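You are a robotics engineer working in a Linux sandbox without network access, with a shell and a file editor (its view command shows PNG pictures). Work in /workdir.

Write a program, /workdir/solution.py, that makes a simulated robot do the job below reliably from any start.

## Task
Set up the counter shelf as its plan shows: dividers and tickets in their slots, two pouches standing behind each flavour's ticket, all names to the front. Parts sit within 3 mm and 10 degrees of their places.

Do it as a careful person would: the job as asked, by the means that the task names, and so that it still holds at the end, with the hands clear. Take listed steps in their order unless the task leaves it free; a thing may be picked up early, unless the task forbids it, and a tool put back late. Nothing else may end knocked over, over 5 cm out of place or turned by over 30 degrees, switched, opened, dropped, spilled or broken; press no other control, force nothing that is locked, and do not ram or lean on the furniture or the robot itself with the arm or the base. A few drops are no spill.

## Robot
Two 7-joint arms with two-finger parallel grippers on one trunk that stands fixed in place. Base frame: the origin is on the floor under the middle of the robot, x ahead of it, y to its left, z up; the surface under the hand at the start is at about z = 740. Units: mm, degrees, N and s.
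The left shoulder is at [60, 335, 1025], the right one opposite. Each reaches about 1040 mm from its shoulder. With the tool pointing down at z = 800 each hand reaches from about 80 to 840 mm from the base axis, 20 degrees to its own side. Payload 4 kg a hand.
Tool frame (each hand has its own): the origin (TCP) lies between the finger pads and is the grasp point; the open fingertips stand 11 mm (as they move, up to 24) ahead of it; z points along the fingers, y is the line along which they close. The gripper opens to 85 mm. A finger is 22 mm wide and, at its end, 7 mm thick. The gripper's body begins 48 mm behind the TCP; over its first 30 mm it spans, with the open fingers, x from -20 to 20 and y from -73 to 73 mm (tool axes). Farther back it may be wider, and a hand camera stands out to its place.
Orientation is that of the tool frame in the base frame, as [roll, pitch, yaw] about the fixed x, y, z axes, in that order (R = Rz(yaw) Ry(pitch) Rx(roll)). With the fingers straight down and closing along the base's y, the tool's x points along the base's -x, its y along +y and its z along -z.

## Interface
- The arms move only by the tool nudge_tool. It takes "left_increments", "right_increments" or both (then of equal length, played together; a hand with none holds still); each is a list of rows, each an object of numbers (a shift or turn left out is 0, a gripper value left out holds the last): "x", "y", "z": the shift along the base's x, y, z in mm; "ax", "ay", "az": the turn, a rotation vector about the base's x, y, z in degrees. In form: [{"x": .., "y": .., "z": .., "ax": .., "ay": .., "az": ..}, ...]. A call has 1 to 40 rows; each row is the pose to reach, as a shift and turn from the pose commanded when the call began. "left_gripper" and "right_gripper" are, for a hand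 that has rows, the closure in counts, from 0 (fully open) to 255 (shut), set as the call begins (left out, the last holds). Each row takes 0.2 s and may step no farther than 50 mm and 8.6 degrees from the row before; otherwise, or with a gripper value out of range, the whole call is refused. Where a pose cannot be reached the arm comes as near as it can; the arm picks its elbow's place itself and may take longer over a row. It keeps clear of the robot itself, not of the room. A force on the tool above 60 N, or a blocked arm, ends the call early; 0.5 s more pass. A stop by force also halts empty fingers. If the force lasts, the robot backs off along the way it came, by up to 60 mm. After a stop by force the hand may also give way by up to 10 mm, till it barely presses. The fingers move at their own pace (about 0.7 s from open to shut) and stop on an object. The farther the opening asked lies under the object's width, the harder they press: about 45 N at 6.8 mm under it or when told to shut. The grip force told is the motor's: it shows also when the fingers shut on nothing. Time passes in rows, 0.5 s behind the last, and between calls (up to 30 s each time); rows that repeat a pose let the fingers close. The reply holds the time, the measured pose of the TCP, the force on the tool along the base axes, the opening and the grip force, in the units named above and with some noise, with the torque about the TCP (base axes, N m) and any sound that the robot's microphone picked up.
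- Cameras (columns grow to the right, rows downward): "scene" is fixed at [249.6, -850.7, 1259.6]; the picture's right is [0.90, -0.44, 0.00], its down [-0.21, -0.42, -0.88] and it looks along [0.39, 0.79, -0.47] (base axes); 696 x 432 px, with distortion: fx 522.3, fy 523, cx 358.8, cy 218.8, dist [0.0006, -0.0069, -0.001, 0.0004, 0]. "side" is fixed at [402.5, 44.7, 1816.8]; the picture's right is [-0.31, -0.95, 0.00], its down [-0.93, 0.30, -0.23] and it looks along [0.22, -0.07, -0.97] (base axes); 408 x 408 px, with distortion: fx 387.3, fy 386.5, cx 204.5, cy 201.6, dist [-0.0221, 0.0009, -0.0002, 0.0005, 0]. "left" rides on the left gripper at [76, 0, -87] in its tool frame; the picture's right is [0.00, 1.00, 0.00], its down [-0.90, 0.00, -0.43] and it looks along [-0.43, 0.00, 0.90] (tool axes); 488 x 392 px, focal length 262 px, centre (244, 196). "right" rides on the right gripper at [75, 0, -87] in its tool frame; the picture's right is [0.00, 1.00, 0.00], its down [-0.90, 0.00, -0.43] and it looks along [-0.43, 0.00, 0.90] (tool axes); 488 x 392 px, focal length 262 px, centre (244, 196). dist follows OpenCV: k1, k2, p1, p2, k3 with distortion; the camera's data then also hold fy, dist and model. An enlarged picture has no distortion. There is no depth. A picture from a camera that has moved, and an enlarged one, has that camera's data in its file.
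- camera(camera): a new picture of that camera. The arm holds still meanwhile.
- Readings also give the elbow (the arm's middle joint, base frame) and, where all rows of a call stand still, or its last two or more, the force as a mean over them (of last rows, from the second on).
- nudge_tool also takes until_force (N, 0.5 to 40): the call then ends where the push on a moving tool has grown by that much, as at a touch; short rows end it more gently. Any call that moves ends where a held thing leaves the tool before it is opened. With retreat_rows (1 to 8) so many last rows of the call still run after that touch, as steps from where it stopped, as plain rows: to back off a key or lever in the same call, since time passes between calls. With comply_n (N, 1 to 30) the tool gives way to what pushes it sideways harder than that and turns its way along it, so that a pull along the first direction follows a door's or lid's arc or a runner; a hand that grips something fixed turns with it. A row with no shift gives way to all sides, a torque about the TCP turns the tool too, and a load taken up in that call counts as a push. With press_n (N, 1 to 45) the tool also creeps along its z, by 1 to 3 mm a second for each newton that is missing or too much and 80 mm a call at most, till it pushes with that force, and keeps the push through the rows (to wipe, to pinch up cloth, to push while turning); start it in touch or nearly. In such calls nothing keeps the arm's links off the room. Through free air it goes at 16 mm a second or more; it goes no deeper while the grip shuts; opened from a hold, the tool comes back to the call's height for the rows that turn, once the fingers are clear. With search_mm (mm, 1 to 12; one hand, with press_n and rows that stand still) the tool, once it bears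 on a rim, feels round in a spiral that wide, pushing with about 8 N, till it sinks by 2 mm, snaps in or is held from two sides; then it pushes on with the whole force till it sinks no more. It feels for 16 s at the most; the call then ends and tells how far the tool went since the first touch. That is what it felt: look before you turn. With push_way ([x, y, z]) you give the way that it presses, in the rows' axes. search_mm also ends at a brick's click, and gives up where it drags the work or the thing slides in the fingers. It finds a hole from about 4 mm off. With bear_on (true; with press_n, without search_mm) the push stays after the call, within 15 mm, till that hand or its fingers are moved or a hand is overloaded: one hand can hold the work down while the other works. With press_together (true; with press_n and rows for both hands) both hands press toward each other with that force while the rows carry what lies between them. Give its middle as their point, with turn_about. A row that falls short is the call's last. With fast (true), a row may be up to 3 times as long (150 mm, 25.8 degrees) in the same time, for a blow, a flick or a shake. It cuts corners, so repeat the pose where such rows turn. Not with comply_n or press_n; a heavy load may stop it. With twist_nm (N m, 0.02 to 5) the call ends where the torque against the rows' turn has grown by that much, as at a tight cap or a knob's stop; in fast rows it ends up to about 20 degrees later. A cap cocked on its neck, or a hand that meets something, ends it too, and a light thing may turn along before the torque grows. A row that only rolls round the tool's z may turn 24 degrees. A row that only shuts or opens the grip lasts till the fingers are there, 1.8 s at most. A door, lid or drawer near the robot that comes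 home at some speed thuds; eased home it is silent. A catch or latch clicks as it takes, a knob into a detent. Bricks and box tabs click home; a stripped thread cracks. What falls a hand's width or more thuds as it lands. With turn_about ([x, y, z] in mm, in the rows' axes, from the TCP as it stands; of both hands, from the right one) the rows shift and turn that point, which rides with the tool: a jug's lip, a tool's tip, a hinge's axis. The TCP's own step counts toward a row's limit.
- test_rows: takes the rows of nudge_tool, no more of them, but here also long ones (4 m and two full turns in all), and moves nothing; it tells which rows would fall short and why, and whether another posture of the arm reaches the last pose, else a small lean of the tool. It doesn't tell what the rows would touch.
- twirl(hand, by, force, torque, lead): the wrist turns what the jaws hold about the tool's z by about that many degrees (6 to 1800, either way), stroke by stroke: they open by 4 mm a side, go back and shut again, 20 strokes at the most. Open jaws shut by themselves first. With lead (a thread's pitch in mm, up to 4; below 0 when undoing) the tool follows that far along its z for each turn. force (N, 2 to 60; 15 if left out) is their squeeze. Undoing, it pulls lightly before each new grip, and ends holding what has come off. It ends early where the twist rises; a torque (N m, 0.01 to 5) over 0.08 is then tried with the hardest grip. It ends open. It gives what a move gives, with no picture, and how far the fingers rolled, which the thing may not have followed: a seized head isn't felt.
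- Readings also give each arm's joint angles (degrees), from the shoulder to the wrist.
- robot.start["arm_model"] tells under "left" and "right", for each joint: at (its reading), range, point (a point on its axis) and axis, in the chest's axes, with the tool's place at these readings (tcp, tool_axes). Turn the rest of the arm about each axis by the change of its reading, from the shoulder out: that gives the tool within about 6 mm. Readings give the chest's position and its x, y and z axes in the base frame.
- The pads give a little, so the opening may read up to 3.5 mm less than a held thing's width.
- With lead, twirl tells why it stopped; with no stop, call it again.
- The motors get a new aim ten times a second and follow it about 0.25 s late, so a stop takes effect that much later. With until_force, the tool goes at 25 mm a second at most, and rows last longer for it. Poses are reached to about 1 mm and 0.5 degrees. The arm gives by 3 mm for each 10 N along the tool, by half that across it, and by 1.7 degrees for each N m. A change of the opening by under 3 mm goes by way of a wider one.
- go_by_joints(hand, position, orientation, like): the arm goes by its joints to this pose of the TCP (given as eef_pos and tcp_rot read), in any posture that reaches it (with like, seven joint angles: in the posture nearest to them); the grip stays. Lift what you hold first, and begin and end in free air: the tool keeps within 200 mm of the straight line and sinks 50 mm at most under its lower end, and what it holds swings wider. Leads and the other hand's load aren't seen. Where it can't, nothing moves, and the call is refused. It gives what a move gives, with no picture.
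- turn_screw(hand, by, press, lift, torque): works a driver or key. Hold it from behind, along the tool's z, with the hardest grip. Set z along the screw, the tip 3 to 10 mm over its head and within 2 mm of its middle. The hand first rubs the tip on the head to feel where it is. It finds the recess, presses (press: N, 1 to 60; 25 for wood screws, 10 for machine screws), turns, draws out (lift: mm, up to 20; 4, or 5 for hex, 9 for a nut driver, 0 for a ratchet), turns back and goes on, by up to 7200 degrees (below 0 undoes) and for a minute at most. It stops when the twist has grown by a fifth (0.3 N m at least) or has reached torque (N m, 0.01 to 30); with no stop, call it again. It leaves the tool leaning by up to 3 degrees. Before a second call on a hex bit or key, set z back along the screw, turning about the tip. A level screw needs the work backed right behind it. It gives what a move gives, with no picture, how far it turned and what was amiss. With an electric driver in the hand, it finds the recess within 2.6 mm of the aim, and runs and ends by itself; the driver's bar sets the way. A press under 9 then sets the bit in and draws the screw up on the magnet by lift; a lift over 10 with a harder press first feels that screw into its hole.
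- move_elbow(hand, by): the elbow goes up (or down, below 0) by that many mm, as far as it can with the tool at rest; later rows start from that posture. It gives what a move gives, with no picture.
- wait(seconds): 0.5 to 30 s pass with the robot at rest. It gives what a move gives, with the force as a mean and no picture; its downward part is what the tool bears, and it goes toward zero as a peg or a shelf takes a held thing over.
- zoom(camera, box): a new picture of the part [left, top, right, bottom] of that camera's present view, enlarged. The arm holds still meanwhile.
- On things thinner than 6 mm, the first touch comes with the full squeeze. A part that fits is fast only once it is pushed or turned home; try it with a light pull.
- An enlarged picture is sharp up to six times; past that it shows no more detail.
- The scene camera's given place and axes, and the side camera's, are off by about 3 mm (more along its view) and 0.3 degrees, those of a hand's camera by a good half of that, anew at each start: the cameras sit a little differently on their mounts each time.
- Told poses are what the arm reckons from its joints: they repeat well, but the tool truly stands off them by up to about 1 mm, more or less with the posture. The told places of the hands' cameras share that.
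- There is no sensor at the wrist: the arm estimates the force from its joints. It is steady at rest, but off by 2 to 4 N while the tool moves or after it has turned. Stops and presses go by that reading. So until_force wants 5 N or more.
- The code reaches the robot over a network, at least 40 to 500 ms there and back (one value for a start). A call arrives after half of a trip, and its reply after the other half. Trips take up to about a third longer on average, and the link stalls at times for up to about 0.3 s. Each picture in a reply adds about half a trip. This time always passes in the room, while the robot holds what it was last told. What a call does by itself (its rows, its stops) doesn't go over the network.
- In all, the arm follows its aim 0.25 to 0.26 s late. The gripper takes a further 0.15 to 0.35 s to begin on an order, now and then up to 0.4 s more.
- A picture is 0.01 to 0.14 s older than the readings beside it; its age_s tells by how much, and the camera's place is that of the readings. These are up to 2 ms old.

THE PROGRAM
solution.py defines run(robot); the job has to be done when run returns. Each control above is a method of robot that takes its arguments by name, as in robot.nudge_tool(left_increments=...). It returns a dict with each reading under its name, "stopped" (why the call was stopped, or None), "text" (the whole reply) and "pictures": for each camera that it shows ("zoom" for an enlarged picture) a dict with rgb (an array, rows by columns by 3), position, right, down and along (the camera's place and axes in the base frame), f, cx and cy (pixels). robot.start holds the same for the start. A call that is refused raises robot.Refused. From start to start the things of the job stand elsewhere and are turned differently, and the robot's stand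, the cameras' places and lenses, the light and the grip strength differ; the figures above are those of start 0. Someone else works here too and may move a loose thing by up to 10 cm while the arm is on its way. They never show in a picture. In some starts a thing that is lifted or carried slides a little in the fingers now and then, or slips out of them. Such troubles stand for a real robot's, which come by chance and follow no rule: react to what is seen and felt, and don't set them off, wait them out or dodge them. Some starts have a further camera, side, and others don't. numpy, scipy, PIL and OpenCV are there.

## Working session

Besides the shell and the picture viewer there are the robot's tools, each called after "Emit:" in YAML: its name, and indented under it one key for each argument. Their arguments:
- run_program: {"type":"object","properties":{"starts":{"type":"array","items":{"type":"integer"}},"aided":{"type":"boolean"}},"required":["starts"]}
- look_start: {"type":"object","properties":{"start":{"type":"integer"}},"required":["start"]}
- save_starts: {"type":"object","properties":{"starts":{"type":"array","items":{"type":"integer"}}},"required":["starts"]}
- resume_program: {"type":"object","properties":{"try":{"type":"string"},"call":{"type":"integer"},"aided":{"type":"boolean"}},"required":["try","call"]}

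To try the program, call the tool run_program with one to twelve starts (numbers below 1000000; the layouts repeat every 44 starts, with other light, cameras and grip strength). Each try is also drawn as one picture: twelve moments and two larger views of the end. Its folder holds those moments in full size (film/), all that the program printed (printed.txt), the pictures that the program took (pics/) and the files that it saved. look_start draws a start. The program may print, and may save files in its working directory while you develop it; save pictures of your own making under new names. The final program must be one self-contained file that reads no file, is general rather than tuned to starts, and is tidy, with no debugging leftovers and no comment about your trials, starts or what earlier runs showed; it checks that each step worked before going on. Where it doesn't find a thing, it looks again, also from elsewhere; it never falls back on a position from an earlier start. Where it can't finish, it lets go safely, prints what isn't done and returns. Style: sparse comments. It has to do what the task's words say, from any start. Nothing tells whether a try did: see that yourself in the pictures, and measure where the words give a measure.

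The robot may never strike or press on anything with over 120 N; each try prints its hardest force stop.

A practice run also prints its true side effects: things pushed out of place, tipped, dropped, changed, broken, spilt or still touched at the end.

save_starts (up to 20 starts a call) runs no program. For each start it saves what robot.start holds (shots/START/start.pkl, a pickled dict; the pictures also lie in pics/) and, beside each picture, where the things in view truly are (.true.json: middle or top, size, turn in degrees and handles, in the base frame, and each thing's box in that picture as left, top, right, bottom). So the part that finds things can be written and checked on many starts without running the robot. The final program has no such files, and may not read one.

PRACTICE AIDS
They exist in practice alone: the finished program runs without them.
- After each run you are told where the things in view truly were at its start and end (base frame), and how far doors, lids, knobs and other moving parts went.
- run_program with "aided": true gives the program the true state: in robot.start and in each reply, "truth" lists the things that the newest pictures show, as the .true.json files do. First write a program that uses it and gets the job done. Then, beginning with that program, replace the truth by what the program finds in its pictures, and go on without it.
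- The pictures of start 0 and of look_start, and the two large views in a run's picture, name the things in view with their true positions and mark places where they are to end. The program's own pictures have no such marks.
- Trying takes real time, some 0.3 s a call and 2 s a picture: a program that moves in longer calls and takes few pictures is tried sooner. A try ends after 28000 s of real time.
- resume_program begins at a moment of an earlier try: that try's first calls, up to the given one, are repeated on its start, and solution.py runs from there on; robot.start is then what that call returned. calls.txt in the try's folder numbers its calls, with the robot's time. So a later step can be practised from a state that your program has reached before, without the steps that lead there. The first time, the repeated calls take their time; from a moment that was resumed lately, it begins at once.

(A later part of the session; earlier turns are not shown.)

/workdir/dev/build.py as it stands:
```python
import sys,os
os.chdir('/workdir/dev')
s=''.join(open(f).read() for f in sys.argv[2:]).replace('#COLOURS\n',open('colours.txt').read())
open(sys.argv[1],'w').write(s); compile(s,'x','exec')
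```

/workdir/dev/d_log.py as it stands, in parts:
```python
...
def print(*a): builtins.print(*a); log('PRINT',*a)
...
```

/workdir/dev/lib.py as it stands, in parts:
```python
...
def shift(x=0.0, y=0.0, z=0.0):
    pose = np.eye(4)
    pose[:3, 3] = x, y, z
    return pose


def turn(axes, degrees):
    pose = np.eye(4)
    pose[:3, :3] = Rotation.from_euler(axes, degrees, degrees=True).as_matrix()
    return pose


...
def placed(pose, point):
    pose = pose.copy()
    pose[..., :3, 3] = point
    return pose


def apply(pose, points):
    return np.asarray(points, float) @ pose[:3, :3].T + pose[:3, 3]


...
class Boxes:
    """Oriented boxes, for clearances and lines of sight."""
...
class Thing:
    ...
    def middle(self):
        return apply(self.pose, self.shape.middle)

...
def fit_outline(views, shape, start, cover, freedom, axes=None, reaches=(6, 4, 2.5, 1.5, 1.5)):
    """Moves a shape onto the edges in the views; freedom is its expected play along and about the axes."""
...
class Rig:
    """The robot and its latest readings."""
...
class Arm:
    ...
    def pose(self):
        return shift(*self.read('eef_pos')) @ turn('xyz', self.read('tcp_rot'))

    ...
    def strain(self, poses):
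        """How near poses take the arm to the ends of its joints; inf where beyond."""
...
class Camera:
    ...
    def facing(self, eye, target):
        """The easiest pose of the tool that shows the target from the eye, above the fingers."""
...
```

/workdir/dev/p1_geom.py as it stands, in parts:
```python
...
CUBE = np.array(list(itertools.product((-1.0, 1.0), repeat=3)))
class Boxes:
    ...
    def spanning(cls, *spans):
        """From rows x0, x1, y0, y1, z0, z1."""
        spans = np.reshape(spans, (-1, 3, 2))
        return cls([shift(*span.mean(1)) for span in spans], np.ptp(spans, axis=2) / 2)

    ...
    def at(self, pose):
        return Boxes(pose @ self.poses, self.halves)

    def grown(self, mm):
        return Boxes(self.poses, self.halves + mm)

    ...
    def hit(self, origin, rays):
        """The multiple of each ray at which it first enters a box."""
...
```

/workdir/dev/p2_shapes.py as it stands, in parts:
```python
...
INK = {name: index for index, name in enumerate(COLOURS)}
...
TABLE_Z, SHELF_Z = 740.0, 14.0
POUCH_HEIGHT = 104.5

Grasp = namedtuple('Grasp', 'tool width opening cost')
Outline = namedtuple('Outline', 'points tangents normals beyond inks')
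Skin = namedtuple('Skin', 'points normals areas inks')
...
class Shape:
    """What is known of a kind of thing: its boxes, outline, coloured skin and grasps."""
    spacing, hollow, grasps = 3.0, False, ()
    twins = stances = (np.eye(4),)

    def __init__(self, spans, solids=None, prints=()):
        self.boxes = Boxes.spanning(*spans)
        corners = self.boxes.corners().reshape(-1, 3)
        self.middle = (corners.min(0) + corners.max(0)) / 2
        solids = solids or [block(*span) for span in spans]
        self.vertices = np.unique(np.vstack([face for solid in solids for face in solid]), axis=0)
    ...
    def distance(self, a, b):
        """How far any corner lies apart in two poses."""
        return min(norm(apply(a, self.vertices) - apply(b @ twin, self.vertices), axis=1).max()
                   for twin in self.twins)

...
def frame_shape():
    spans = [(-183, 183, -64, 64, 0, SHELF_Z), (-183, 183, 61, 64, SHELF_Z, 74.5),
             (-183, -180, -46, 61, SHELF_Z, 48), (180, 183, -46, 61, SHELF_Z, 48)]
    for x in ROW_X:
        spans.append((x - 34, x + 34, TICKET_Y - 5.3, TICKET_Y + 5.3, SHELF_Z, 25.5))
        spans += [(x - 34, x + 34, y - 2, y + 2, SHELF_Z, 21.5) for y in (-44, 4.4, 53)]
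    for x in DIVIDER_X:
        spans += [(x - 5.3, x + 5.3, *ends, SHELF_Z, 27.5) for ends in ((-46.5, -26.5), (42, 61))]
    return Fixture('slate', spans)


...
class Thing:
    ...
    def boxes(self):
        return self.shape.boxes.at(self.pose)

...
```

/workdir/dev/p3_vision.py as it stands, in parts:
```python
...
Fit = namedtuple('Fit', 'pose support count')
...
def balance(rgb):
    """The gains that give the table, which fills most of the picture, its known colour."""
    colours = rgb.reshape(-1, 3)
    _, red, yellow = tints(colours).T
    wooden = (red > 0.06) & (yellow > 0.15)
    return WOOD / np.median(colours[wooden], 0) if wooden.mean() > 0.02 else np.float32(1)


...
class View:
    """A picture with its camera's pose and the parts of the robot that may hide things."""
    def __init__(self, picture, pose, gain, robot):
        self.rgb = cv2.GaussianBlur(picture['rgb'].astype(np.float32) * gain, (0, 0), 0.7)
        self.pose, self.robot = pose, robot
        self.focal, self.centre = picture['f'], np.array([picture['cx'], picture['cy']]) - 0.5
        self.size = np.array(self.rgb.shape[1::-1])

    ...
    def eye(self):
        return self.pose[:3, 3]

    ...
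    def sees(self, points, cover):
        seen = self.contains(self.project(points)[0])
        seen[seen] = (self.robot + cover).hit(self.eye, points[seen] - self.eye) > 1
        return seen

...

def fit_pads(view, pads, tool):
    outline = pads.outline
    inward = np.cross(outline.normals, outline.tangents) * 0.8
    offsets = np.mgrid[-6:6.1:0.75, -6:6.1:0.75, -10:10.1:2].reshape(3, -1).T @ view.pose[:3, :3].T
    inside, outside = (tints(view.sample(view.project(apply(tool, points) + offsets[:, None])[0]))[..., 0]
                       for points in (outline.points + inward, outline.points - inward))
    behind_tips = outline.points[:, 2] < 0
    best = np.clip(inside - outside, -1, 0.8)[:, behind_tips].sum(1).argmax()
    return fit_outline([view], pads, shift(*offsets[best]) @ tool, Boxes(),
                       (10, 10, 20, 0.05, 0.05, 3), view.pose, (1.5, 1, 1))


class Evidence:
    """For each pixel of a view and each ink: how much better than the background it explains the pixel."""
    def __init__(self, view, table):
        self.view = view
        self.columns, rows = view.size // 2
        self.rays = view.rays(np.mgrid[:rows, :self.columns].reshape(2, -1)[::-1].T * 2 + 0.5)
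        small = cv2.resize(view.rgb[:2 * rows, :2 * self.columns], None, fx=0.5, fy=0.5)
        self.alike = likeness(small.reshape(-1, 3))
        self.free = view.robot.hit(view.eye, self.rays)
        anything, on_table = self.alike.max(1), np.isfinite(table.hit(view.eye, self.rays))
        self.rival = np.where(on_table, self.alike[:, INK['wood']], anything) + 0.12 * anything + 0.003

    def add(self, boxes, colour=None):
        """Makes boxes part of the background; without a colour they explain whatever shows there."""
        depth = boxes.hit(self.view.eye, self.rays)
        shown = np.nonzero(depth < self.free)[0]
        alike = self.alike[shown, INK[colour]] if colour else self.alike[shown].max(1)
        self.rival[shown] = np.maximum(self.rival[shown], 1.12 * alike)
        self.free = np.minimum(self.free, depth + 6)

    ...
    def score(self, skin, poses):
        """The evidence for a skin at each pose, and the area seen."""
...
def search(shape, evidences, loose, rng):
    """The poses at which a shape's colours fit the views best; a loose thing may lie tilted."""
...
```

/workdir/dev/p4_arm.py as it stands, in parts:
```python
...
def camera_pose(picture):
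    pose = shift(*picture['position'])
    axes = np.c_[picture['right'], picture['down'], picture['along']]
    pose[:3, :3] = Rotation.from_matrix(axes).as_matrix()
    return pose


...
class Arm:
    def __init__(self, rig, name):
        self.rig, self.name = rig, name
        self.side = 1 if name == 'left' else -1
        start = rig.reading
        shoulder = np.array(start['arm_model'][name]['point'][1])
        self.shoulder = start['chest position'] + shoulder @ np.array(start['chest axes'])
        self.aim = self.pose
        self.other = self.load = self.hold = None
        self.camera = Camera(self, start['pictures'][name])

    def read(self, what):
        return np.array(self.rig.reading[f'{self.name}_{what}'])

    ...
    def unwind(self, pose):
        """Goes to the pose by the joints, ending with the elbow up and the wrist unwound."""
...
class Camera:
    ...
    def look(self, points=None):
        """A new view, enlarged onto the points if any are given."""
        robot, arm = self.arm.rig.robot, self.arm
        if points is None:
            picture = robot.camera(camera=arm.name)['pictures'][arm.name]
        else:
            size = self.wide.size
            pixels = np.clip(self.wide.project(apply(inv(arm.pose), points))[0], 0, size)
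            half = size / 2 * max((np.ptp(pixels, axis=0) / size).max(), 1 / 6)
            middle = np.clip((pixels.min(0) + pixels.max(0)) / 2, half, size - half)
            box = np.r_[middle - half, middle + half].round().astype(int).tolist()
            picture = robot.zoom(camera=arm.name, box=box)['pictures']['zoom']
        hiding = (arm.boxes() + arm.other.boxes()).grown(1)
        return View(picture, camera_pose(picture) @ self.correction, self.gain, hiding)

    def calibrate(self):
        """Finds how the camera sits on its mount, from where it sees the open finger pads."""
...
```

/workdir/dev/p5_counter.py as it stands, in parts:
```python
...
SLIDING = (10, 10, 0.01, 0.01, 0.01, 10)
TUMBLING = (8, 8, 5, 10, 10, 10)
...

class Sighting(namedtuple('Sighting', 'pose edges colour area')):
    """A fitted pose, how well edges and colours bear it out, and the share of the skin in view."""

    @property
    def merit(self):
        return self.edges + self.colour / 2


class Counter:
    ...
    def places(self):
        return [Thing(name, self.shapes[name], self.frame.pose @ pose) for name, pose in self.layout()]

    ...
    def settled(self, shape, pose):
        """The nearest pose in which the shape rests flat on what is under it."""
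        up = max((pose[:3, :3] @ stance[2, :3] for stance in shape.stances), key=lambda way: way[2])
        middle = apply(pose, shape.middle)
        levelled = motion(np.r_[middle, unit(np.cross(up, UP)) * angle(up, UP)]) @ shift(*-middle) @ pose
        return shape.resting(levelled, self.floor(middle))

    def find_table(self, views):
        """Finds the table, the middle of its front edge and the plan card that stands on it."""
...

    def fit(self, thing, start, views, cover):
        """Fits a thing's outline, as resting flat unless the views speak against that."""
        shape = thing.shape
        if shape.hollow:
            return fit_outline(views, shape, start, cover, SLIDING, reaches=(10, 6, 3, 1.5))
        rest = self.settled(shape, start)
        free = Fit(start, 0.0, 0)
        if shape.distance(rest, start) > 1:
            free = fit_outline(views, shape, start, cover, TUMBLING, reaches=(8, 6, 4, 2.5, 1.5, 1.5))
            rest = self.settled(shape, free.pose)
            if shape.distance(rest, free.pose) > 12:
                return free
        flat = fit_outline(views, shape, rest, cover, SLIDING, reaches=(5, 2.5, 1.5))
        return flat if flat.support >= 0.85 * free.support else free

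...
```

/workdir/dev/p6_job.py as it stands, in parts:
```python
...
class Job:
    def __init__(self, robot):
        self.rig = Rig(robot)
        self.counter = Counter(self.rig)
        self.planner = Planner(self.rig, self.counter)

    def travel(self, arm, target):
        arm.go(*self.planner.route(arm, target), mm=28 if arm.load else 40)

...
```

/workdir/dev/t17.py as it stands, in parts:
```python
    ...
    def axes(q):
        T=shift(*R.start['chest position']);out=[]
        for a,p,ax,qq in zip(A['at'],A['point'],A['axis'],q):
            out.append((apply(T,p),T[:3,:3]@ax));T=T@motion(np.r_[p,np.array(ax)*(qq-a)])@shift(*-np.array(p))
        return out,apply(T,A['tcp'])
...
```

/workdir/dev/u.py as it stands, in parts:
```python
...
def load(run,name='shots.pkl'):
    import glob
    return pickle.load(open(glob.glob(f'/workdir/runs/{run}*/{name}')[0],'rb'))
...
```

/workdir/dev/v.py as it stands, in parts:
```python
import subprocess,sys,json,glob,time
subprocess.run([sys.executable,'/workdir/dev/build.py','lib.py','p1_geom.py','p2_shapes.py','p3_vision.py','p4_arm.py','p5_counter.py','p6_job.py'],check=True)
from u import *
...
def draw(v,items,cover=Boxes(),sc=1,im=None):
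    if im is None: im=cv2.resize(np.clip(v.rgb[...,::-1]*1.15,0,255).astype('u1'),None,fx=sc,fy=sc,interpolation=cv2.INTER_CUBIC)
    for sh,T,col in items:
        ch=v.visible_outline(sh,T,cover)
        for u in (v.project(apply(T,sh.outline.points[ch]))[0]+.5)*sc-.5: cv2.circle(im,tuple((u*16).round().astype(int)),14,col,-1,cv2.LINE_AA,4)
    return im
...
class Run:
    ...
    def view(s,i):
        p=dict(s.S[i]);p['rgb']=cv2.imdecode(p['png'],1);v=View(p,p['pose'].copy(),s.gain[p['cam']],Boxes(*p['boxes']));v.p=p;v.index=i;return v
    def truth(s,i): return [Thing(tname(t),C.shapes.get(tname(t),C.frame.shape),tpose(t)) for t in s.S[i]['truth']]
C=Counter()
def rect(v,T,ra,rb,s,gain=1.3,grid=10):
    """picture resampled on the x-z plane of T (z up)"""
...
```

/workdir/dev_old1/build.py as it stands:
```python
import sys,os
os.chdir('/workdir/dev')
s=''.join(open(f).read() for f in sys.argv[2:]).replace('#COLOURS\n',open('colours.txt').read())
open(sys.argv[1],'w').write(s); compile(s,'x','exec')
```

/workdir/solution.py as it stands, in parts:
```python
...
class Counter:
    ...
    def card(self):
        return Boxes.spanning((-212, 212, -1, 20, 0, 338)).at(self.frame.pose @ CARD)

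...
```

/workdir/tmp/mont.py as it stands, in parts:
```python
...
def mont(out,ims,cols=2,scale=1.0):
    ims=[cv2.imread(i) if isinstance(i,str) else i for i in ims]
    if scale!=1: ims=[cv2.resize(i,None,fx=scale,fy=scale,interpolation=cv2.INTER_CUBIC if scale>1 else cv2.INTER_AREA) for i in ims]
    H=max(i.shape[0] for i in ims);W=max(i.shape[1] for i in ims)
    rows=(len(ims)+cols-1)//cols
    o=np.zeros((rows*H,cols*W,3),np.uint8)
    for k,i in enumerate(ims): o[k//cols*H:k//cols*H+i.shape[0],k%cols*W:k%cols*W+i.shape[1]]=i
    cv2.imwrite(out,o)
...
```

```bash
cd /workdir/dev && cat > t18.py <<'E'
from v import *
class Rb: start=pickle.load(open('../shots/0/start.pkl','rb'))
rig=Rig(Rb)
for van in ((400,200,450),(380,110,420),(380,130,450),(330,90,450),(190,60,360),(190,80,420),(230,380,430),(230,420,380)):
    out=[]
    for tx in(-325,0,325):
      for ty in(400,330):
        w=[]
        for fx,fy in((180,-120),(180,80),(280,-120),(280,80)):
            F=shift(fx,fy,740)@turn('z',-90)
            a=rig.arms[0];a2=rig.arms[1]
            for a in rig.arms:
                T=a.camera.facing(*apply(F,[(-van[0]*a.side,*van[1:]),(-tx*a.side,ty,20)]));w.append(a.strain(T))
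        out.append(max(w))
    print(van,np.array(out))
print(rig.arms[0].shoulder)
E
python3 t18.py
```

```text
(400, 200, 450) [0.2  0.48 0.   0.   0.01 0.  ]
(380, 110, 420) [0.29 0.5  0.05 0.   2.05 0.93]
(380, 130, 450) [0.42 0.71 0.01 0.01 0.51 0.11]
(330, 90, 450) [0.34 0.56 1.52 0.51 0.53 0.17]
(190, 60, 360) [1.9  1.58  inf  inf 1.25 0.86]
(190, 80, 420) [ inf 1.72  inf 1.39 0.41 0.18]
(230, 380, 430) [0. 0. 0. 0. 0. 0.]
(230, 420, 380) [0.   0.   0.   0.   0.   0.63]
[  60.27  335.52 1024.8 ]
```

```bash
cd /workdir/dev && sed -n 8,60p ../runs/007_start2/log.txt | cut -c1-210; python3 - <<'E'
import sys; sys.argv=['x']
from v import *
R=Run('007');ims=[]
for k,p in enumerate(R.S):
    if p['tag'] and p['tag'][0]=='load' and 3<=p['tag'][1]<7 and p['cam']!=p['tag'][2]:
        v=R.view(k);t=[t for t in R.truth(k) if t.name==C.loose[p['tag'][1]].name][0]
        f=fit_outline([v],t.shape,t.pose,Boxes(),(4,4,1,1,1,1),placed(v.pose,t.middle()))
        ims+=[draw(v,[]),rect(v,f.pose@shift(y=-1.5),(-34,34),(-4,40),7,1.6,100)]
mont('/workdir/tmp/a.png',ims[:16:1][0::4]+ims[1::4],4)
E
```

```text
    35.5 r n  [433.8, -315.8, 1142.2] q [ 11  -9  34 110 -37  65 -29] F [-0.1, -4.8, -1.1] w 85.1 0.0
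PLAN divider [546.  16. 766.] ('0.8', 'left', [707.0, 70.0, 754.0], [0.0, 0.0, 1.0]) 0.2s
PLAN divider [546. -20. 766.] ('0.8', 'left', [707.0, 70.0, 754.0], [0.0, 0.0, 1.0]) 0.2s
PLAN divider [546. -56. 766.] ('0.8', 'left', [707.0, 70.0, 754.0], [0.0, 0.0, 1.0]) 0.2s
PICK divider left [546. -56. 766.] width 3.0 approach [ 17.   0. -98.]
    38.5 l n {'left_gripper': 194} [433.6, 276.2, 1141.8] q [  2 -10  19 112 -38  62 -33] F [-0.3, 1.9, 1.2] w 20.5 0.0
    42.6 l n  [532.3, -55.7, 850.8] q [ 41  46  -3  76  12  52 -50] F [-2.3, 2.6, -0.5] w 20.5 0.0
  TRUTH divider [546.0, -56.0, 766.0] -90.0 0 off [0. 0. 0.]
    43.9 l n  [537.1, -55.6, 826.6] q [ 41  48  -3  76  12  49 -50] F [-2.0, 2.5, 0.2] w 20.5 0.1
    46.1 l n {'until_force': 12} [543.4, -56.2, 791.5] q [ 41  51  -2  76  12  46 -50] F [-0.2, -0.2, -0.6] w 20.5 0.1
    47.5 l n {'left_gripper': 255} [543.5, -56.4, 792.3] q [ 41  51  -2  76  12  46 -50] F [0.2, -0.1, -1.0] w 2.7 28.6
    49.3 l n {'until_force': 15} [543.0, -55.9, 816.7] q [ 41  49  -2  75  12  49 -50] F [-0.2, 0.2, 0.2] w 2.7 29.4
    52.8 l n  [705.2, 70.1, 863.3] q [ 22  56  -4  52   8  63 -28] F [-0.8, 1.0, -0.3] w 2.7 29.5
  TRUTH divider [707.0, 70.0, 836.0] -90.0 0 off [-0.9 -0.2 -1.4]
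    55.9 l n {'until_force': 10} [704.2, 70.0, 817.7] q [ 22  58  -4  55   9  58 -28] F [2.2, -1.8, 0.5] w 2.7 28.6
  TRUTH divider [707.0, 70.0, 791.0] -90.0 0 off [ 0.2 -0.  -0.8]
    58.5 l n {'until_force': 10} [704.8, 69.8, 798.3] q [ 22  60  -4  56   9  56 -28] F [0.1, 0.8, 2.3] w 2.7 27.8
    59.9 l n {'left_gripper': 194} [704.6, 70.3, 797.2] q [ 22  60  -4  56   8  55 -28] F [-1.2, 0.7, -0.3] w 20.1 0.1
    61.9 l n  [693.5, 69.9, 856.1] q [ 22  54  -4  56   8  60 -28] F [-2.4, 1.0, -0.4] w 20.1 0.2
  TRUTH divider [707.0, 70.0, 772.0] -90.0 0 off [-0.4  0.2 -0.4]
    66.2 l n  [434.1, 275.4, 1140.7] q [-18  -9   3 112 -42  64 -30] F [0.7, 0.5, 0.2] w 20.1 0.0
PLAN divider [546.  16. 766.] ('0.9', 'right', [707.0, -20.0, 754.0], [0.0, 0.0, 1.0]) 0.2s
PLAN divider [546. -20. 766.] ('1.0', 'right', [707.0, -20.0, 754.0], [0.0, 0.0, 1.0]) 0.2s
PICK divider right [546.  16. 766.] width 3.0 approach [ 17.   0. -98.]
    68.8 r n {'right_gripper': 194} [433.6, -315.6, 1142.1] q [ 11  -9  34 110 -37  65 -29] F [-0.6, -3.1, -1.8] w 20.1 0.0
    72.8 r n  [532.9, 15.9, 850.4] q [ 45  43  10  82  -1  48 -38] F [-0.2, -5.1, -0.7] w 20.1 0.0
  TRUTH divider [546.0, 16.0, 766.0] -90.0 0 off [0. 0. 0.]
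    74.2 r n  [537.2, 16.1, 826.1] q [ 44  45  10  83  -1  45 -37] F [0.6, -5.9, 0.9] w 20.1 0.1
    76.4 r n {'until_force': 12} [543.4, 15.5, 791.6] q [ 44  48  10  83  -1  41 -38] F [0.4, 0.1, -0.3] w 20.1 0.1
    77.8 r n {'right_gripper': 255} [543.4, 15.7, 791.6] q [ 44  48  10  83  -1  41 -38] F [0.0, 0.7, -0.8] w 2.7 28.5
    79.6 r n {'until_force': 15} [543.6, 15.8, 816.9] q [ 44  46  10  82  -1  44 -37] F [-1.2, 0.1, -0.1] w 2.7 29.3
    82.7 r n  [704.5, -19.9, 862.8] q [ 30  59   9  45  -3  68 -26] F [-0.8, 0.8, -0.9] w 2.7 28.9
  TRUTH divider [707.0, -21.0, 838.0] -90.0 0 off [-0.2 -1.   1.1]
    85.7 r n {'until_force': 10} [704.4, -19.9, 818.0] q [ 30  62   8  47  -3  62 -26] F [-0.1, 0.8, 1.4] w 2.7 29.1
  TRUTH divider [707.0, -21.0, 792.0] -90.0 0 off [ 0.1 -1.2 -0.1]
    88.4 r n {'until_force': 10} [704.6, -19.3, 797.6] q [ 30  63   8  49  -3  60 -26] F [0.6, 2.9, 1.3] w 2.7 28.9
    90.0 r n {'right_gripper': 194} [704.0, -20.3, 797.1] q [ 30  63   8  49  -3  60 -26] F [-0.5, -0.1, -0.3] w 20.1 0.1
    92.0 r n  [693.8, -20.1, 856.1] q [ 31  58   8  49  -3  65 -26] F [-1.4, -1.3, -1.5] w 20.1 0.0
  TRUTH divider [707.0, -20.0, 772.0] -90.0 0 off [-0.2 -0.8  0.3]
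    96.2 r n  [432.9, -315.6, 1142.7] q [ -5  -8  22 110 -39  67 -26] F [-0.4, 1.6, -2.6] w 20.1 0.1
PLAN divider [546. -21. 766.] ('0.6', 'right', [707.0, -110.0, 754.0], [0.0, 0.0, 1.0]) 0.2s
PICK divider right [546. -21. 766.] width 3.0 approach [   9.    0. -100.]
    97.7 r n {'right_gripper': 194} [433.1, -315.6, 1142.5] q [ -5  -8  22 110 -39  67 -26] F [-0.6, 1.5, -2.4] w 20.1 0.1
    101.8 r n  [539.3, -20.8, 851.2] q [ 34  43  -1  81   4  52 -37] F [-0.9, 0.4, -1.1] w 20.1 0.0
  TRUTH divider [546.0, -21.0, 766.0] -90.0 0 off [0. 0. 0.]
    103.2 r n  [541.6, -21.3, 825.9] q [ 34  45  -1  82   4  49 -37] F [0.2, -0.1, -1.1] w 20.1 0.1
    105.3 r n {'until_force': 12} [544.6, -21.5, 790.7] q [ 34  48  -1  82   5  45 -37] F [1.2, 0.8, 1.9] w 20.1 0.1
    106.9 r n {'right_gripper': 255} [544.8, -21.1, 792.0] q [ 34  48  -1  82   5  45 -37] F [1.3, 0.4, 2.3] w 2.7 29.1
    108.8 r n {'until_force': 15} [545.4, -20.7, 817.0] q [ 34  46  -1  81   4  49 -37] F [0.1, 0.4, -3.2] w 2.7 28.8
    112.1 r n  [705.9, -110.1, 863.2] q [ 19  57  -1  48   3  70 -20] F [-1.3, 0.2, -3.1] w 2.7 28.3
  TRUTH divider [707.0, -111.0, 837.0] -90.0 0 off [-0.2 -0.9 -0.6]
    115.1 r n {'until_force': 10} [705.5, -109.8, 817.2] q [ 19  60  -1  51   3  64 -21] F [-0.6, -0.1, 2.8] w 2.7 28.6
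  TRUTH divider [707.0, -111.0, 791.0] -90.0 0 off [ 0.2 -1.2 -0.6]
```

View /workdir/tmp/a.png

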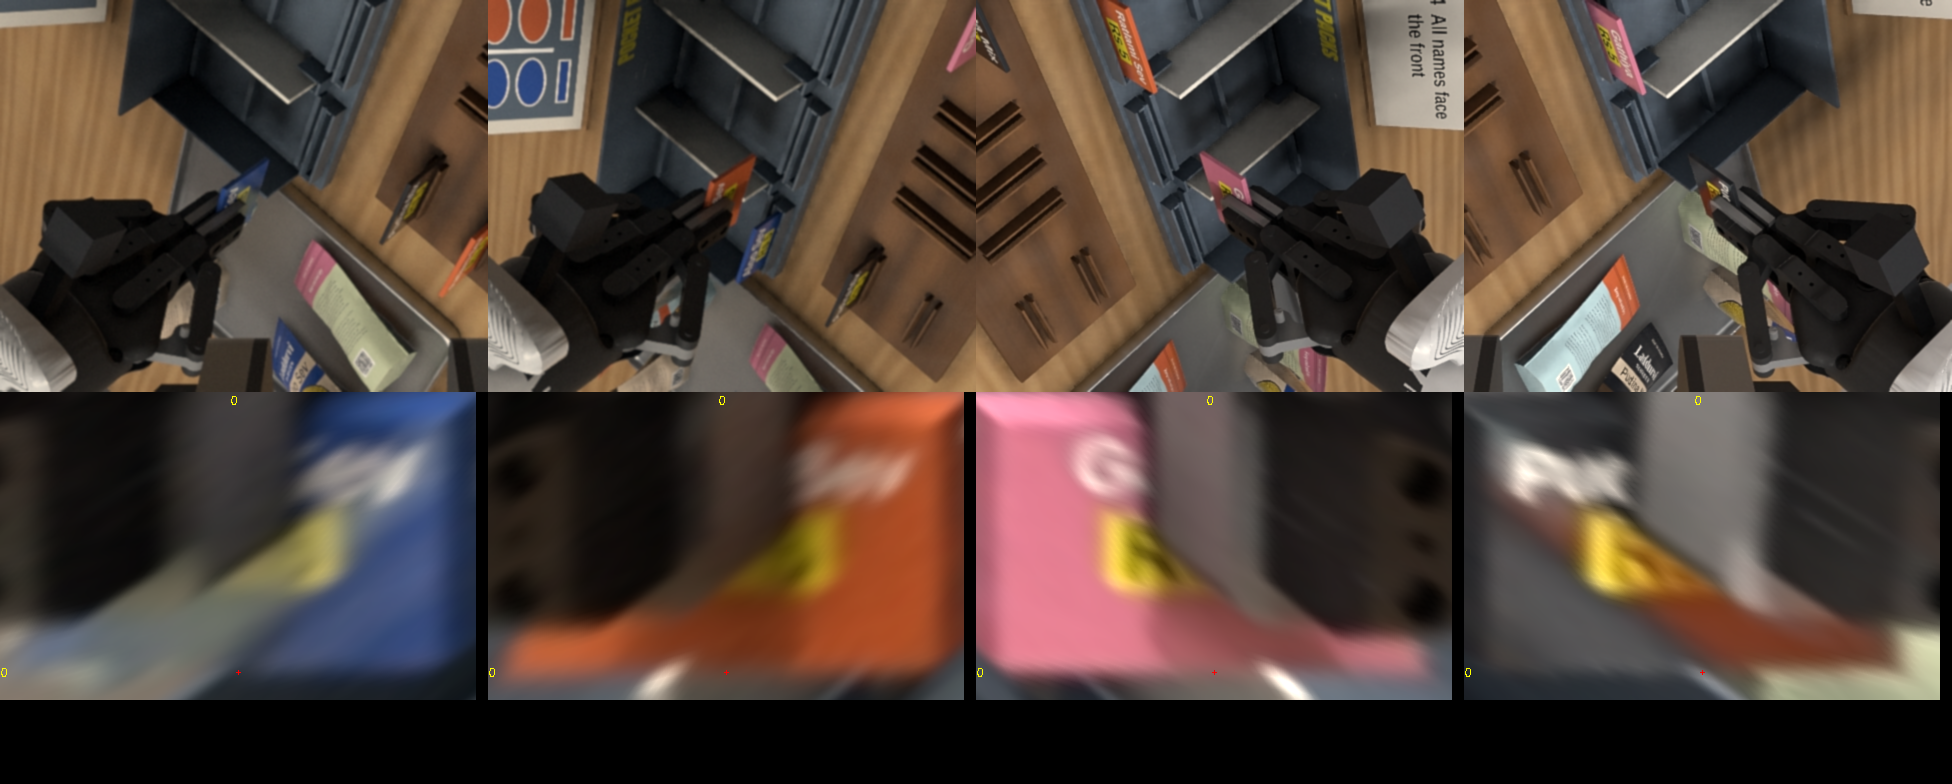

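```bash
cd /workdir/dev && python3 - <<'E'
s=open('p3_vision.py').read()
s=s.replace('''def fit_pads(view''','''def fit_widely(views, shape, start, cover, freedom, stride, axes=None, rounds=1):
    """Like fit_outline, but also tries starts a stride aside along the first two axes."""
    ways = np.eye(3)[:2] if axes is None else axes[:3, :2].T
    best = Fit(start, -1.0, 0)
    for _ in range(rounds):
        before = best
        for step in itertools.product((0, -stride, stride), repeat=2):
            fit = fit_outline(views, shape, shift(*step @ ways) @ before.pose, cover, freedom, axes,
                              (stride, stride / 2))
            if fit.support > best.support + 0.02:
                best = fit
        if best is before:
            break
    return fit_outline(views, shape, best.pose, cover, freedom, axes, (3, 2, 1.5))


def fit_pads(view''')
s=s.replace('''        anything, on_table = self.alike.max(1), np.isfinite(table.hit(view.eye, self.rays))
''','''        anything, on_table = self.alike.max(1), np.isfinite(table.hit(view.eye, self.rays))
        self.alike[:, [INK['steel'], INK['walnut']]] += 0.08 * anything[:, None]
''')
open('p3_vision.py','w').write(s)

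s=open('p5_counter.py').read()
s=s[:s.index("    def fit(self, thing, start, views, cover):")]+'''    def look(self, arm, points=None):
        """A new view, with the error of the arm's pose taken out as far as the frame shows it."""
        view, frame = arm.camera.look(points), self.frame
        if frame.pose is not None:
            fit = fit_widely([view], frame.shape, frame.pose, self.boxes(frame),
                             (1.5, 1.5, 1.5, 0.3, 0.3, 0.3), 5, view.pose)
            if fit.count > 80 and fit.support > 0.4:
                correction = frame.pose @ inv(fit.pose)
                view.pose, arm.error, view.anchored = correction @ view.pose, correction @ arm.error, True
        return view

    def fit(self, thing, start, views, cover):
        """Fits a thing's outline, as resting flat unless the views speak against that."""
        shape = thing.shape
        if shape.hollow:
            return fit_outline(views, shape, start, cover, SLIDING)
        rest = self.settled(shape, start)
        free = Fit(start, 0.0, 0)
        if shape.distance(rest, start) > 1:
            free = fit_outline(views, shape, start, cover, TUMBLING, reaches=(8, 6, 4, 2.5, 1.5, 1.5))
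            rest = self.settled(shape, free.pose)
            if shape.distance(rest, free.pose) > 12:
                return free
        flat = fit_outline(views, shape, rest, cover, SLIDING, reaches=(5, 2.5, 1.5))
        return flat if flat.support >= 0.85 * free.support else free

    def seats(self, shape):
        """The places in the frame and the rack that are made for a shape."""
        seats = [] if self.rack.pose is None else [self.rack.pose @ slot for slot in shape.slots]
        if self.frame.pose is not None:
            seats += [place.pose for place in self.places() if place.shape is shape]
        return seats

    def oddness(self, shape, pose, cover):
        """How much speaks against a pose before looking: that it floats, pierces or balances."""
        if shape.hollow or any(shape.distance(pose, seat) < 10 for seat in self.seats(shape)):
            return 0.0
        gap = shape.boxes.at(pose).gap(cover + self.table + self.card.boxes())
        flat = shape.distance(pose, self.settled(shape, pose)) < 1
        steady = flat and (isinstance(shape, Pouch) or abs(pose[2, 1]) > 0.9)
        return 0.1 + 0.1 * (not steady) + 0.3 * (abs(gap) > 6)

    def judge(self, thing, start, evidences):
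        shape, cover = thing.shape, self.boxes(thing)
        fit = self.fit(thing, start, [evidence.view for evidence in evidences], cover)
        sums = np.zeros(2)
        for evidence in evidences:
            seen = evidence.view.sees(apply(fit.pose, shape.skin.points), cover)
            if seen.any():
                sums += evidence.score(Skin(*(part[seen] for part in shape.skin)), fit.pose[None])[:, 0]
        return Sighting(fit.pose, fit.support, sums[0] / (sums[1] + 1), sums[1] / shape.skin.areas.sum(),
                        self.oddness(shape, fit.pose, cover))

    def sightings(self, thing, evidences):
        shape, views = thing.shape, [evidence.view for evidence in evidences]
        starts = list(search(shape, evidences, not shape.hollow, self.rng))
        if shape.hollow:
            starts = [start @ turn('z', yaw) for start in starts[:2] for yaw in (0, 90, 180, 270)]
            starts = [fit_widely(views, shape, start, self.boxes(thing), (20, 20, 0.01, 0.01, 0.01, 10),
                                 14, rounds=4).pose for start in starts if start[0, 1] > 0.7]
        else:
            starts += self.seats(shape)
        return [self.judge(thing, start, evidences) for start in starts]

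    def take_stock(self, views, tolerance=2.5):
        """Checks the known things against new views, and searches these for the others."""
        evidences = [Evidence(view, self.table) for view in views]

        def explain(boxes, colour=None):
            for evidence in evidences:
                evidence.add(boxes, colour)

        explain(self.card.boxes().grown(4))
        for group in (self.fixtures, self.loose):
            for thing in [thing for thing in group if thing.pose is not None]:
                sighting = self.judge(thing, thing.pose, evidences)
                if sighting.area > 0.12 and sighting.merit < 0.35:
                    thing.pose = None
                elif sighting.credible and thing.shape.distance(sighting.pose, thing.pose) > tolerance:
                    thing.pose = sighting.pose
            for thing in sorted(group, key=lambda thing: (thing.pose is None, -thing.shape.skin.areas.sum())):
                if thing.pose is None:
                    found = [sighting for sighting in self.sightings(thing, evidences) if sighting.credible]
                    if not found:
                        continue
                    thing.pose = max(found, key=lambda sighting: sighting.merit).pose
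                explain(thing.boxes(), thing.shape.colour if thing.shape.hollow else None)
                if thing is self.frame:
                    explain(Boxes.spanning(*FRAME_WALLS).at(thing.pose), 'black')
'''
s=s.replace("""'pose edges colour area')""","""'pose edges colour area oddness')""").replace("""        return self.edges + self.colour / 2
""","""        return self.edges + self.colour / 2 - self.oddness

    @property
    def credible(self):
        return self.merit > 0.55 and self.area > 0.08
""")
open('p5_counter.py','w').write(s)

s=open('p2_shapes.py').read()
s=s.replace("""    spans = [(-183, 183, -64, 64, 0, SHELF_Z), (-183, 183, 61, 64, SHELF_Z, 74.5),
             (-183, -180, -46, 61, SHELF_Z, 48), (180, 183, -46, 61, SHELF_Z, 48)]
""","""    spans = [(-183, 183, -64, 64, 0, SHELF_Z), *FRAME_WALLS]
""").replace("POUCH_HEIGHT = 104.5\n","""POUCH_HEIGHT = 104.5
FRAME_WALLS = ((-183, 183, 61, 64, SHELF_Z, 74.5),
               (-183, -180, -46, 61, SHELF_Z, 48), (180, 183, -46, 61, SHELF_Z, 48))
""").replace("spacing, hollow, grasps = 3.0, False, ()","spacing, hollow, slots = 3.0, False, ()")
open('p2_shapes.py','w').write(s)
s=open('p3_vision.py').read()
s=s.replace("self.pose, self.robot = pose, robot","self.pose, self.robot, self.anchored = pose, robot, False");open('p3_vision.py','w').write(s)
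s=open('p4_arm.py').read()
s=s.replace("        self.aim = self.pose\n        self.other =","        self.aim, self.error = self.pose, np.eye(4)\n        self.other =")
s=s.replace("View(picture, camera_pose(picture) @ self.correction,","View(picture, arm.error @ camera_pose(picture) @ self.correction,")
open('p4_arm.py','w').write(s)
E
cat > d_survey.py <<'E'
def _run(self):
    c=self.counter; arms=self.rig.arms
    for arm in arms:
        arm.camera.calibrate()
    for arm in arms:
        arm.unwind(arm.camera.facing(np.array([400, 380 * arm.side, 1200]), np.array([620, 0, TABLE_Z])))
    V=[]
    for arm in arms:
        v=arm.camera.look(); arm.camera.gain=balance(v.rgb); v.rgb*=arm.camera.gain; V.append(v)
    print(c.find_table(V))
    for van in ((350,105,440),(240,420,430)):
        for x in (-325,325,0):
            for arm in arms:
                try: self.travel(arm,arm.camera.facing(*apply(c.front,[(-van[0]*arm.side,*van[1:]),(x,340,20)])))
                except Setback as e: print(van,x,e)
            for y in ((400,130) if van[0]==350 else (400,)):
                for arm in arms: arm.camera.look(apply(c.front,CUBE*(170,140,40)+(x,y,40)))
        if van[0]==350:
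            for arm in arms: arm.camera.look(apply(c.front,CUBE*(160,70,20)+(0,330,20)))
Job.run=_run
E
sed -i 's/Counter(self.rig)/Counter()/' p6_job.py
python3 build.py ../solution.py p1_geom.py p2_shapes.py p3_vision.py p4_arm.py p5_counter.py p6_job.py d_log.py d_survey.py
```

```text
(no output)
```

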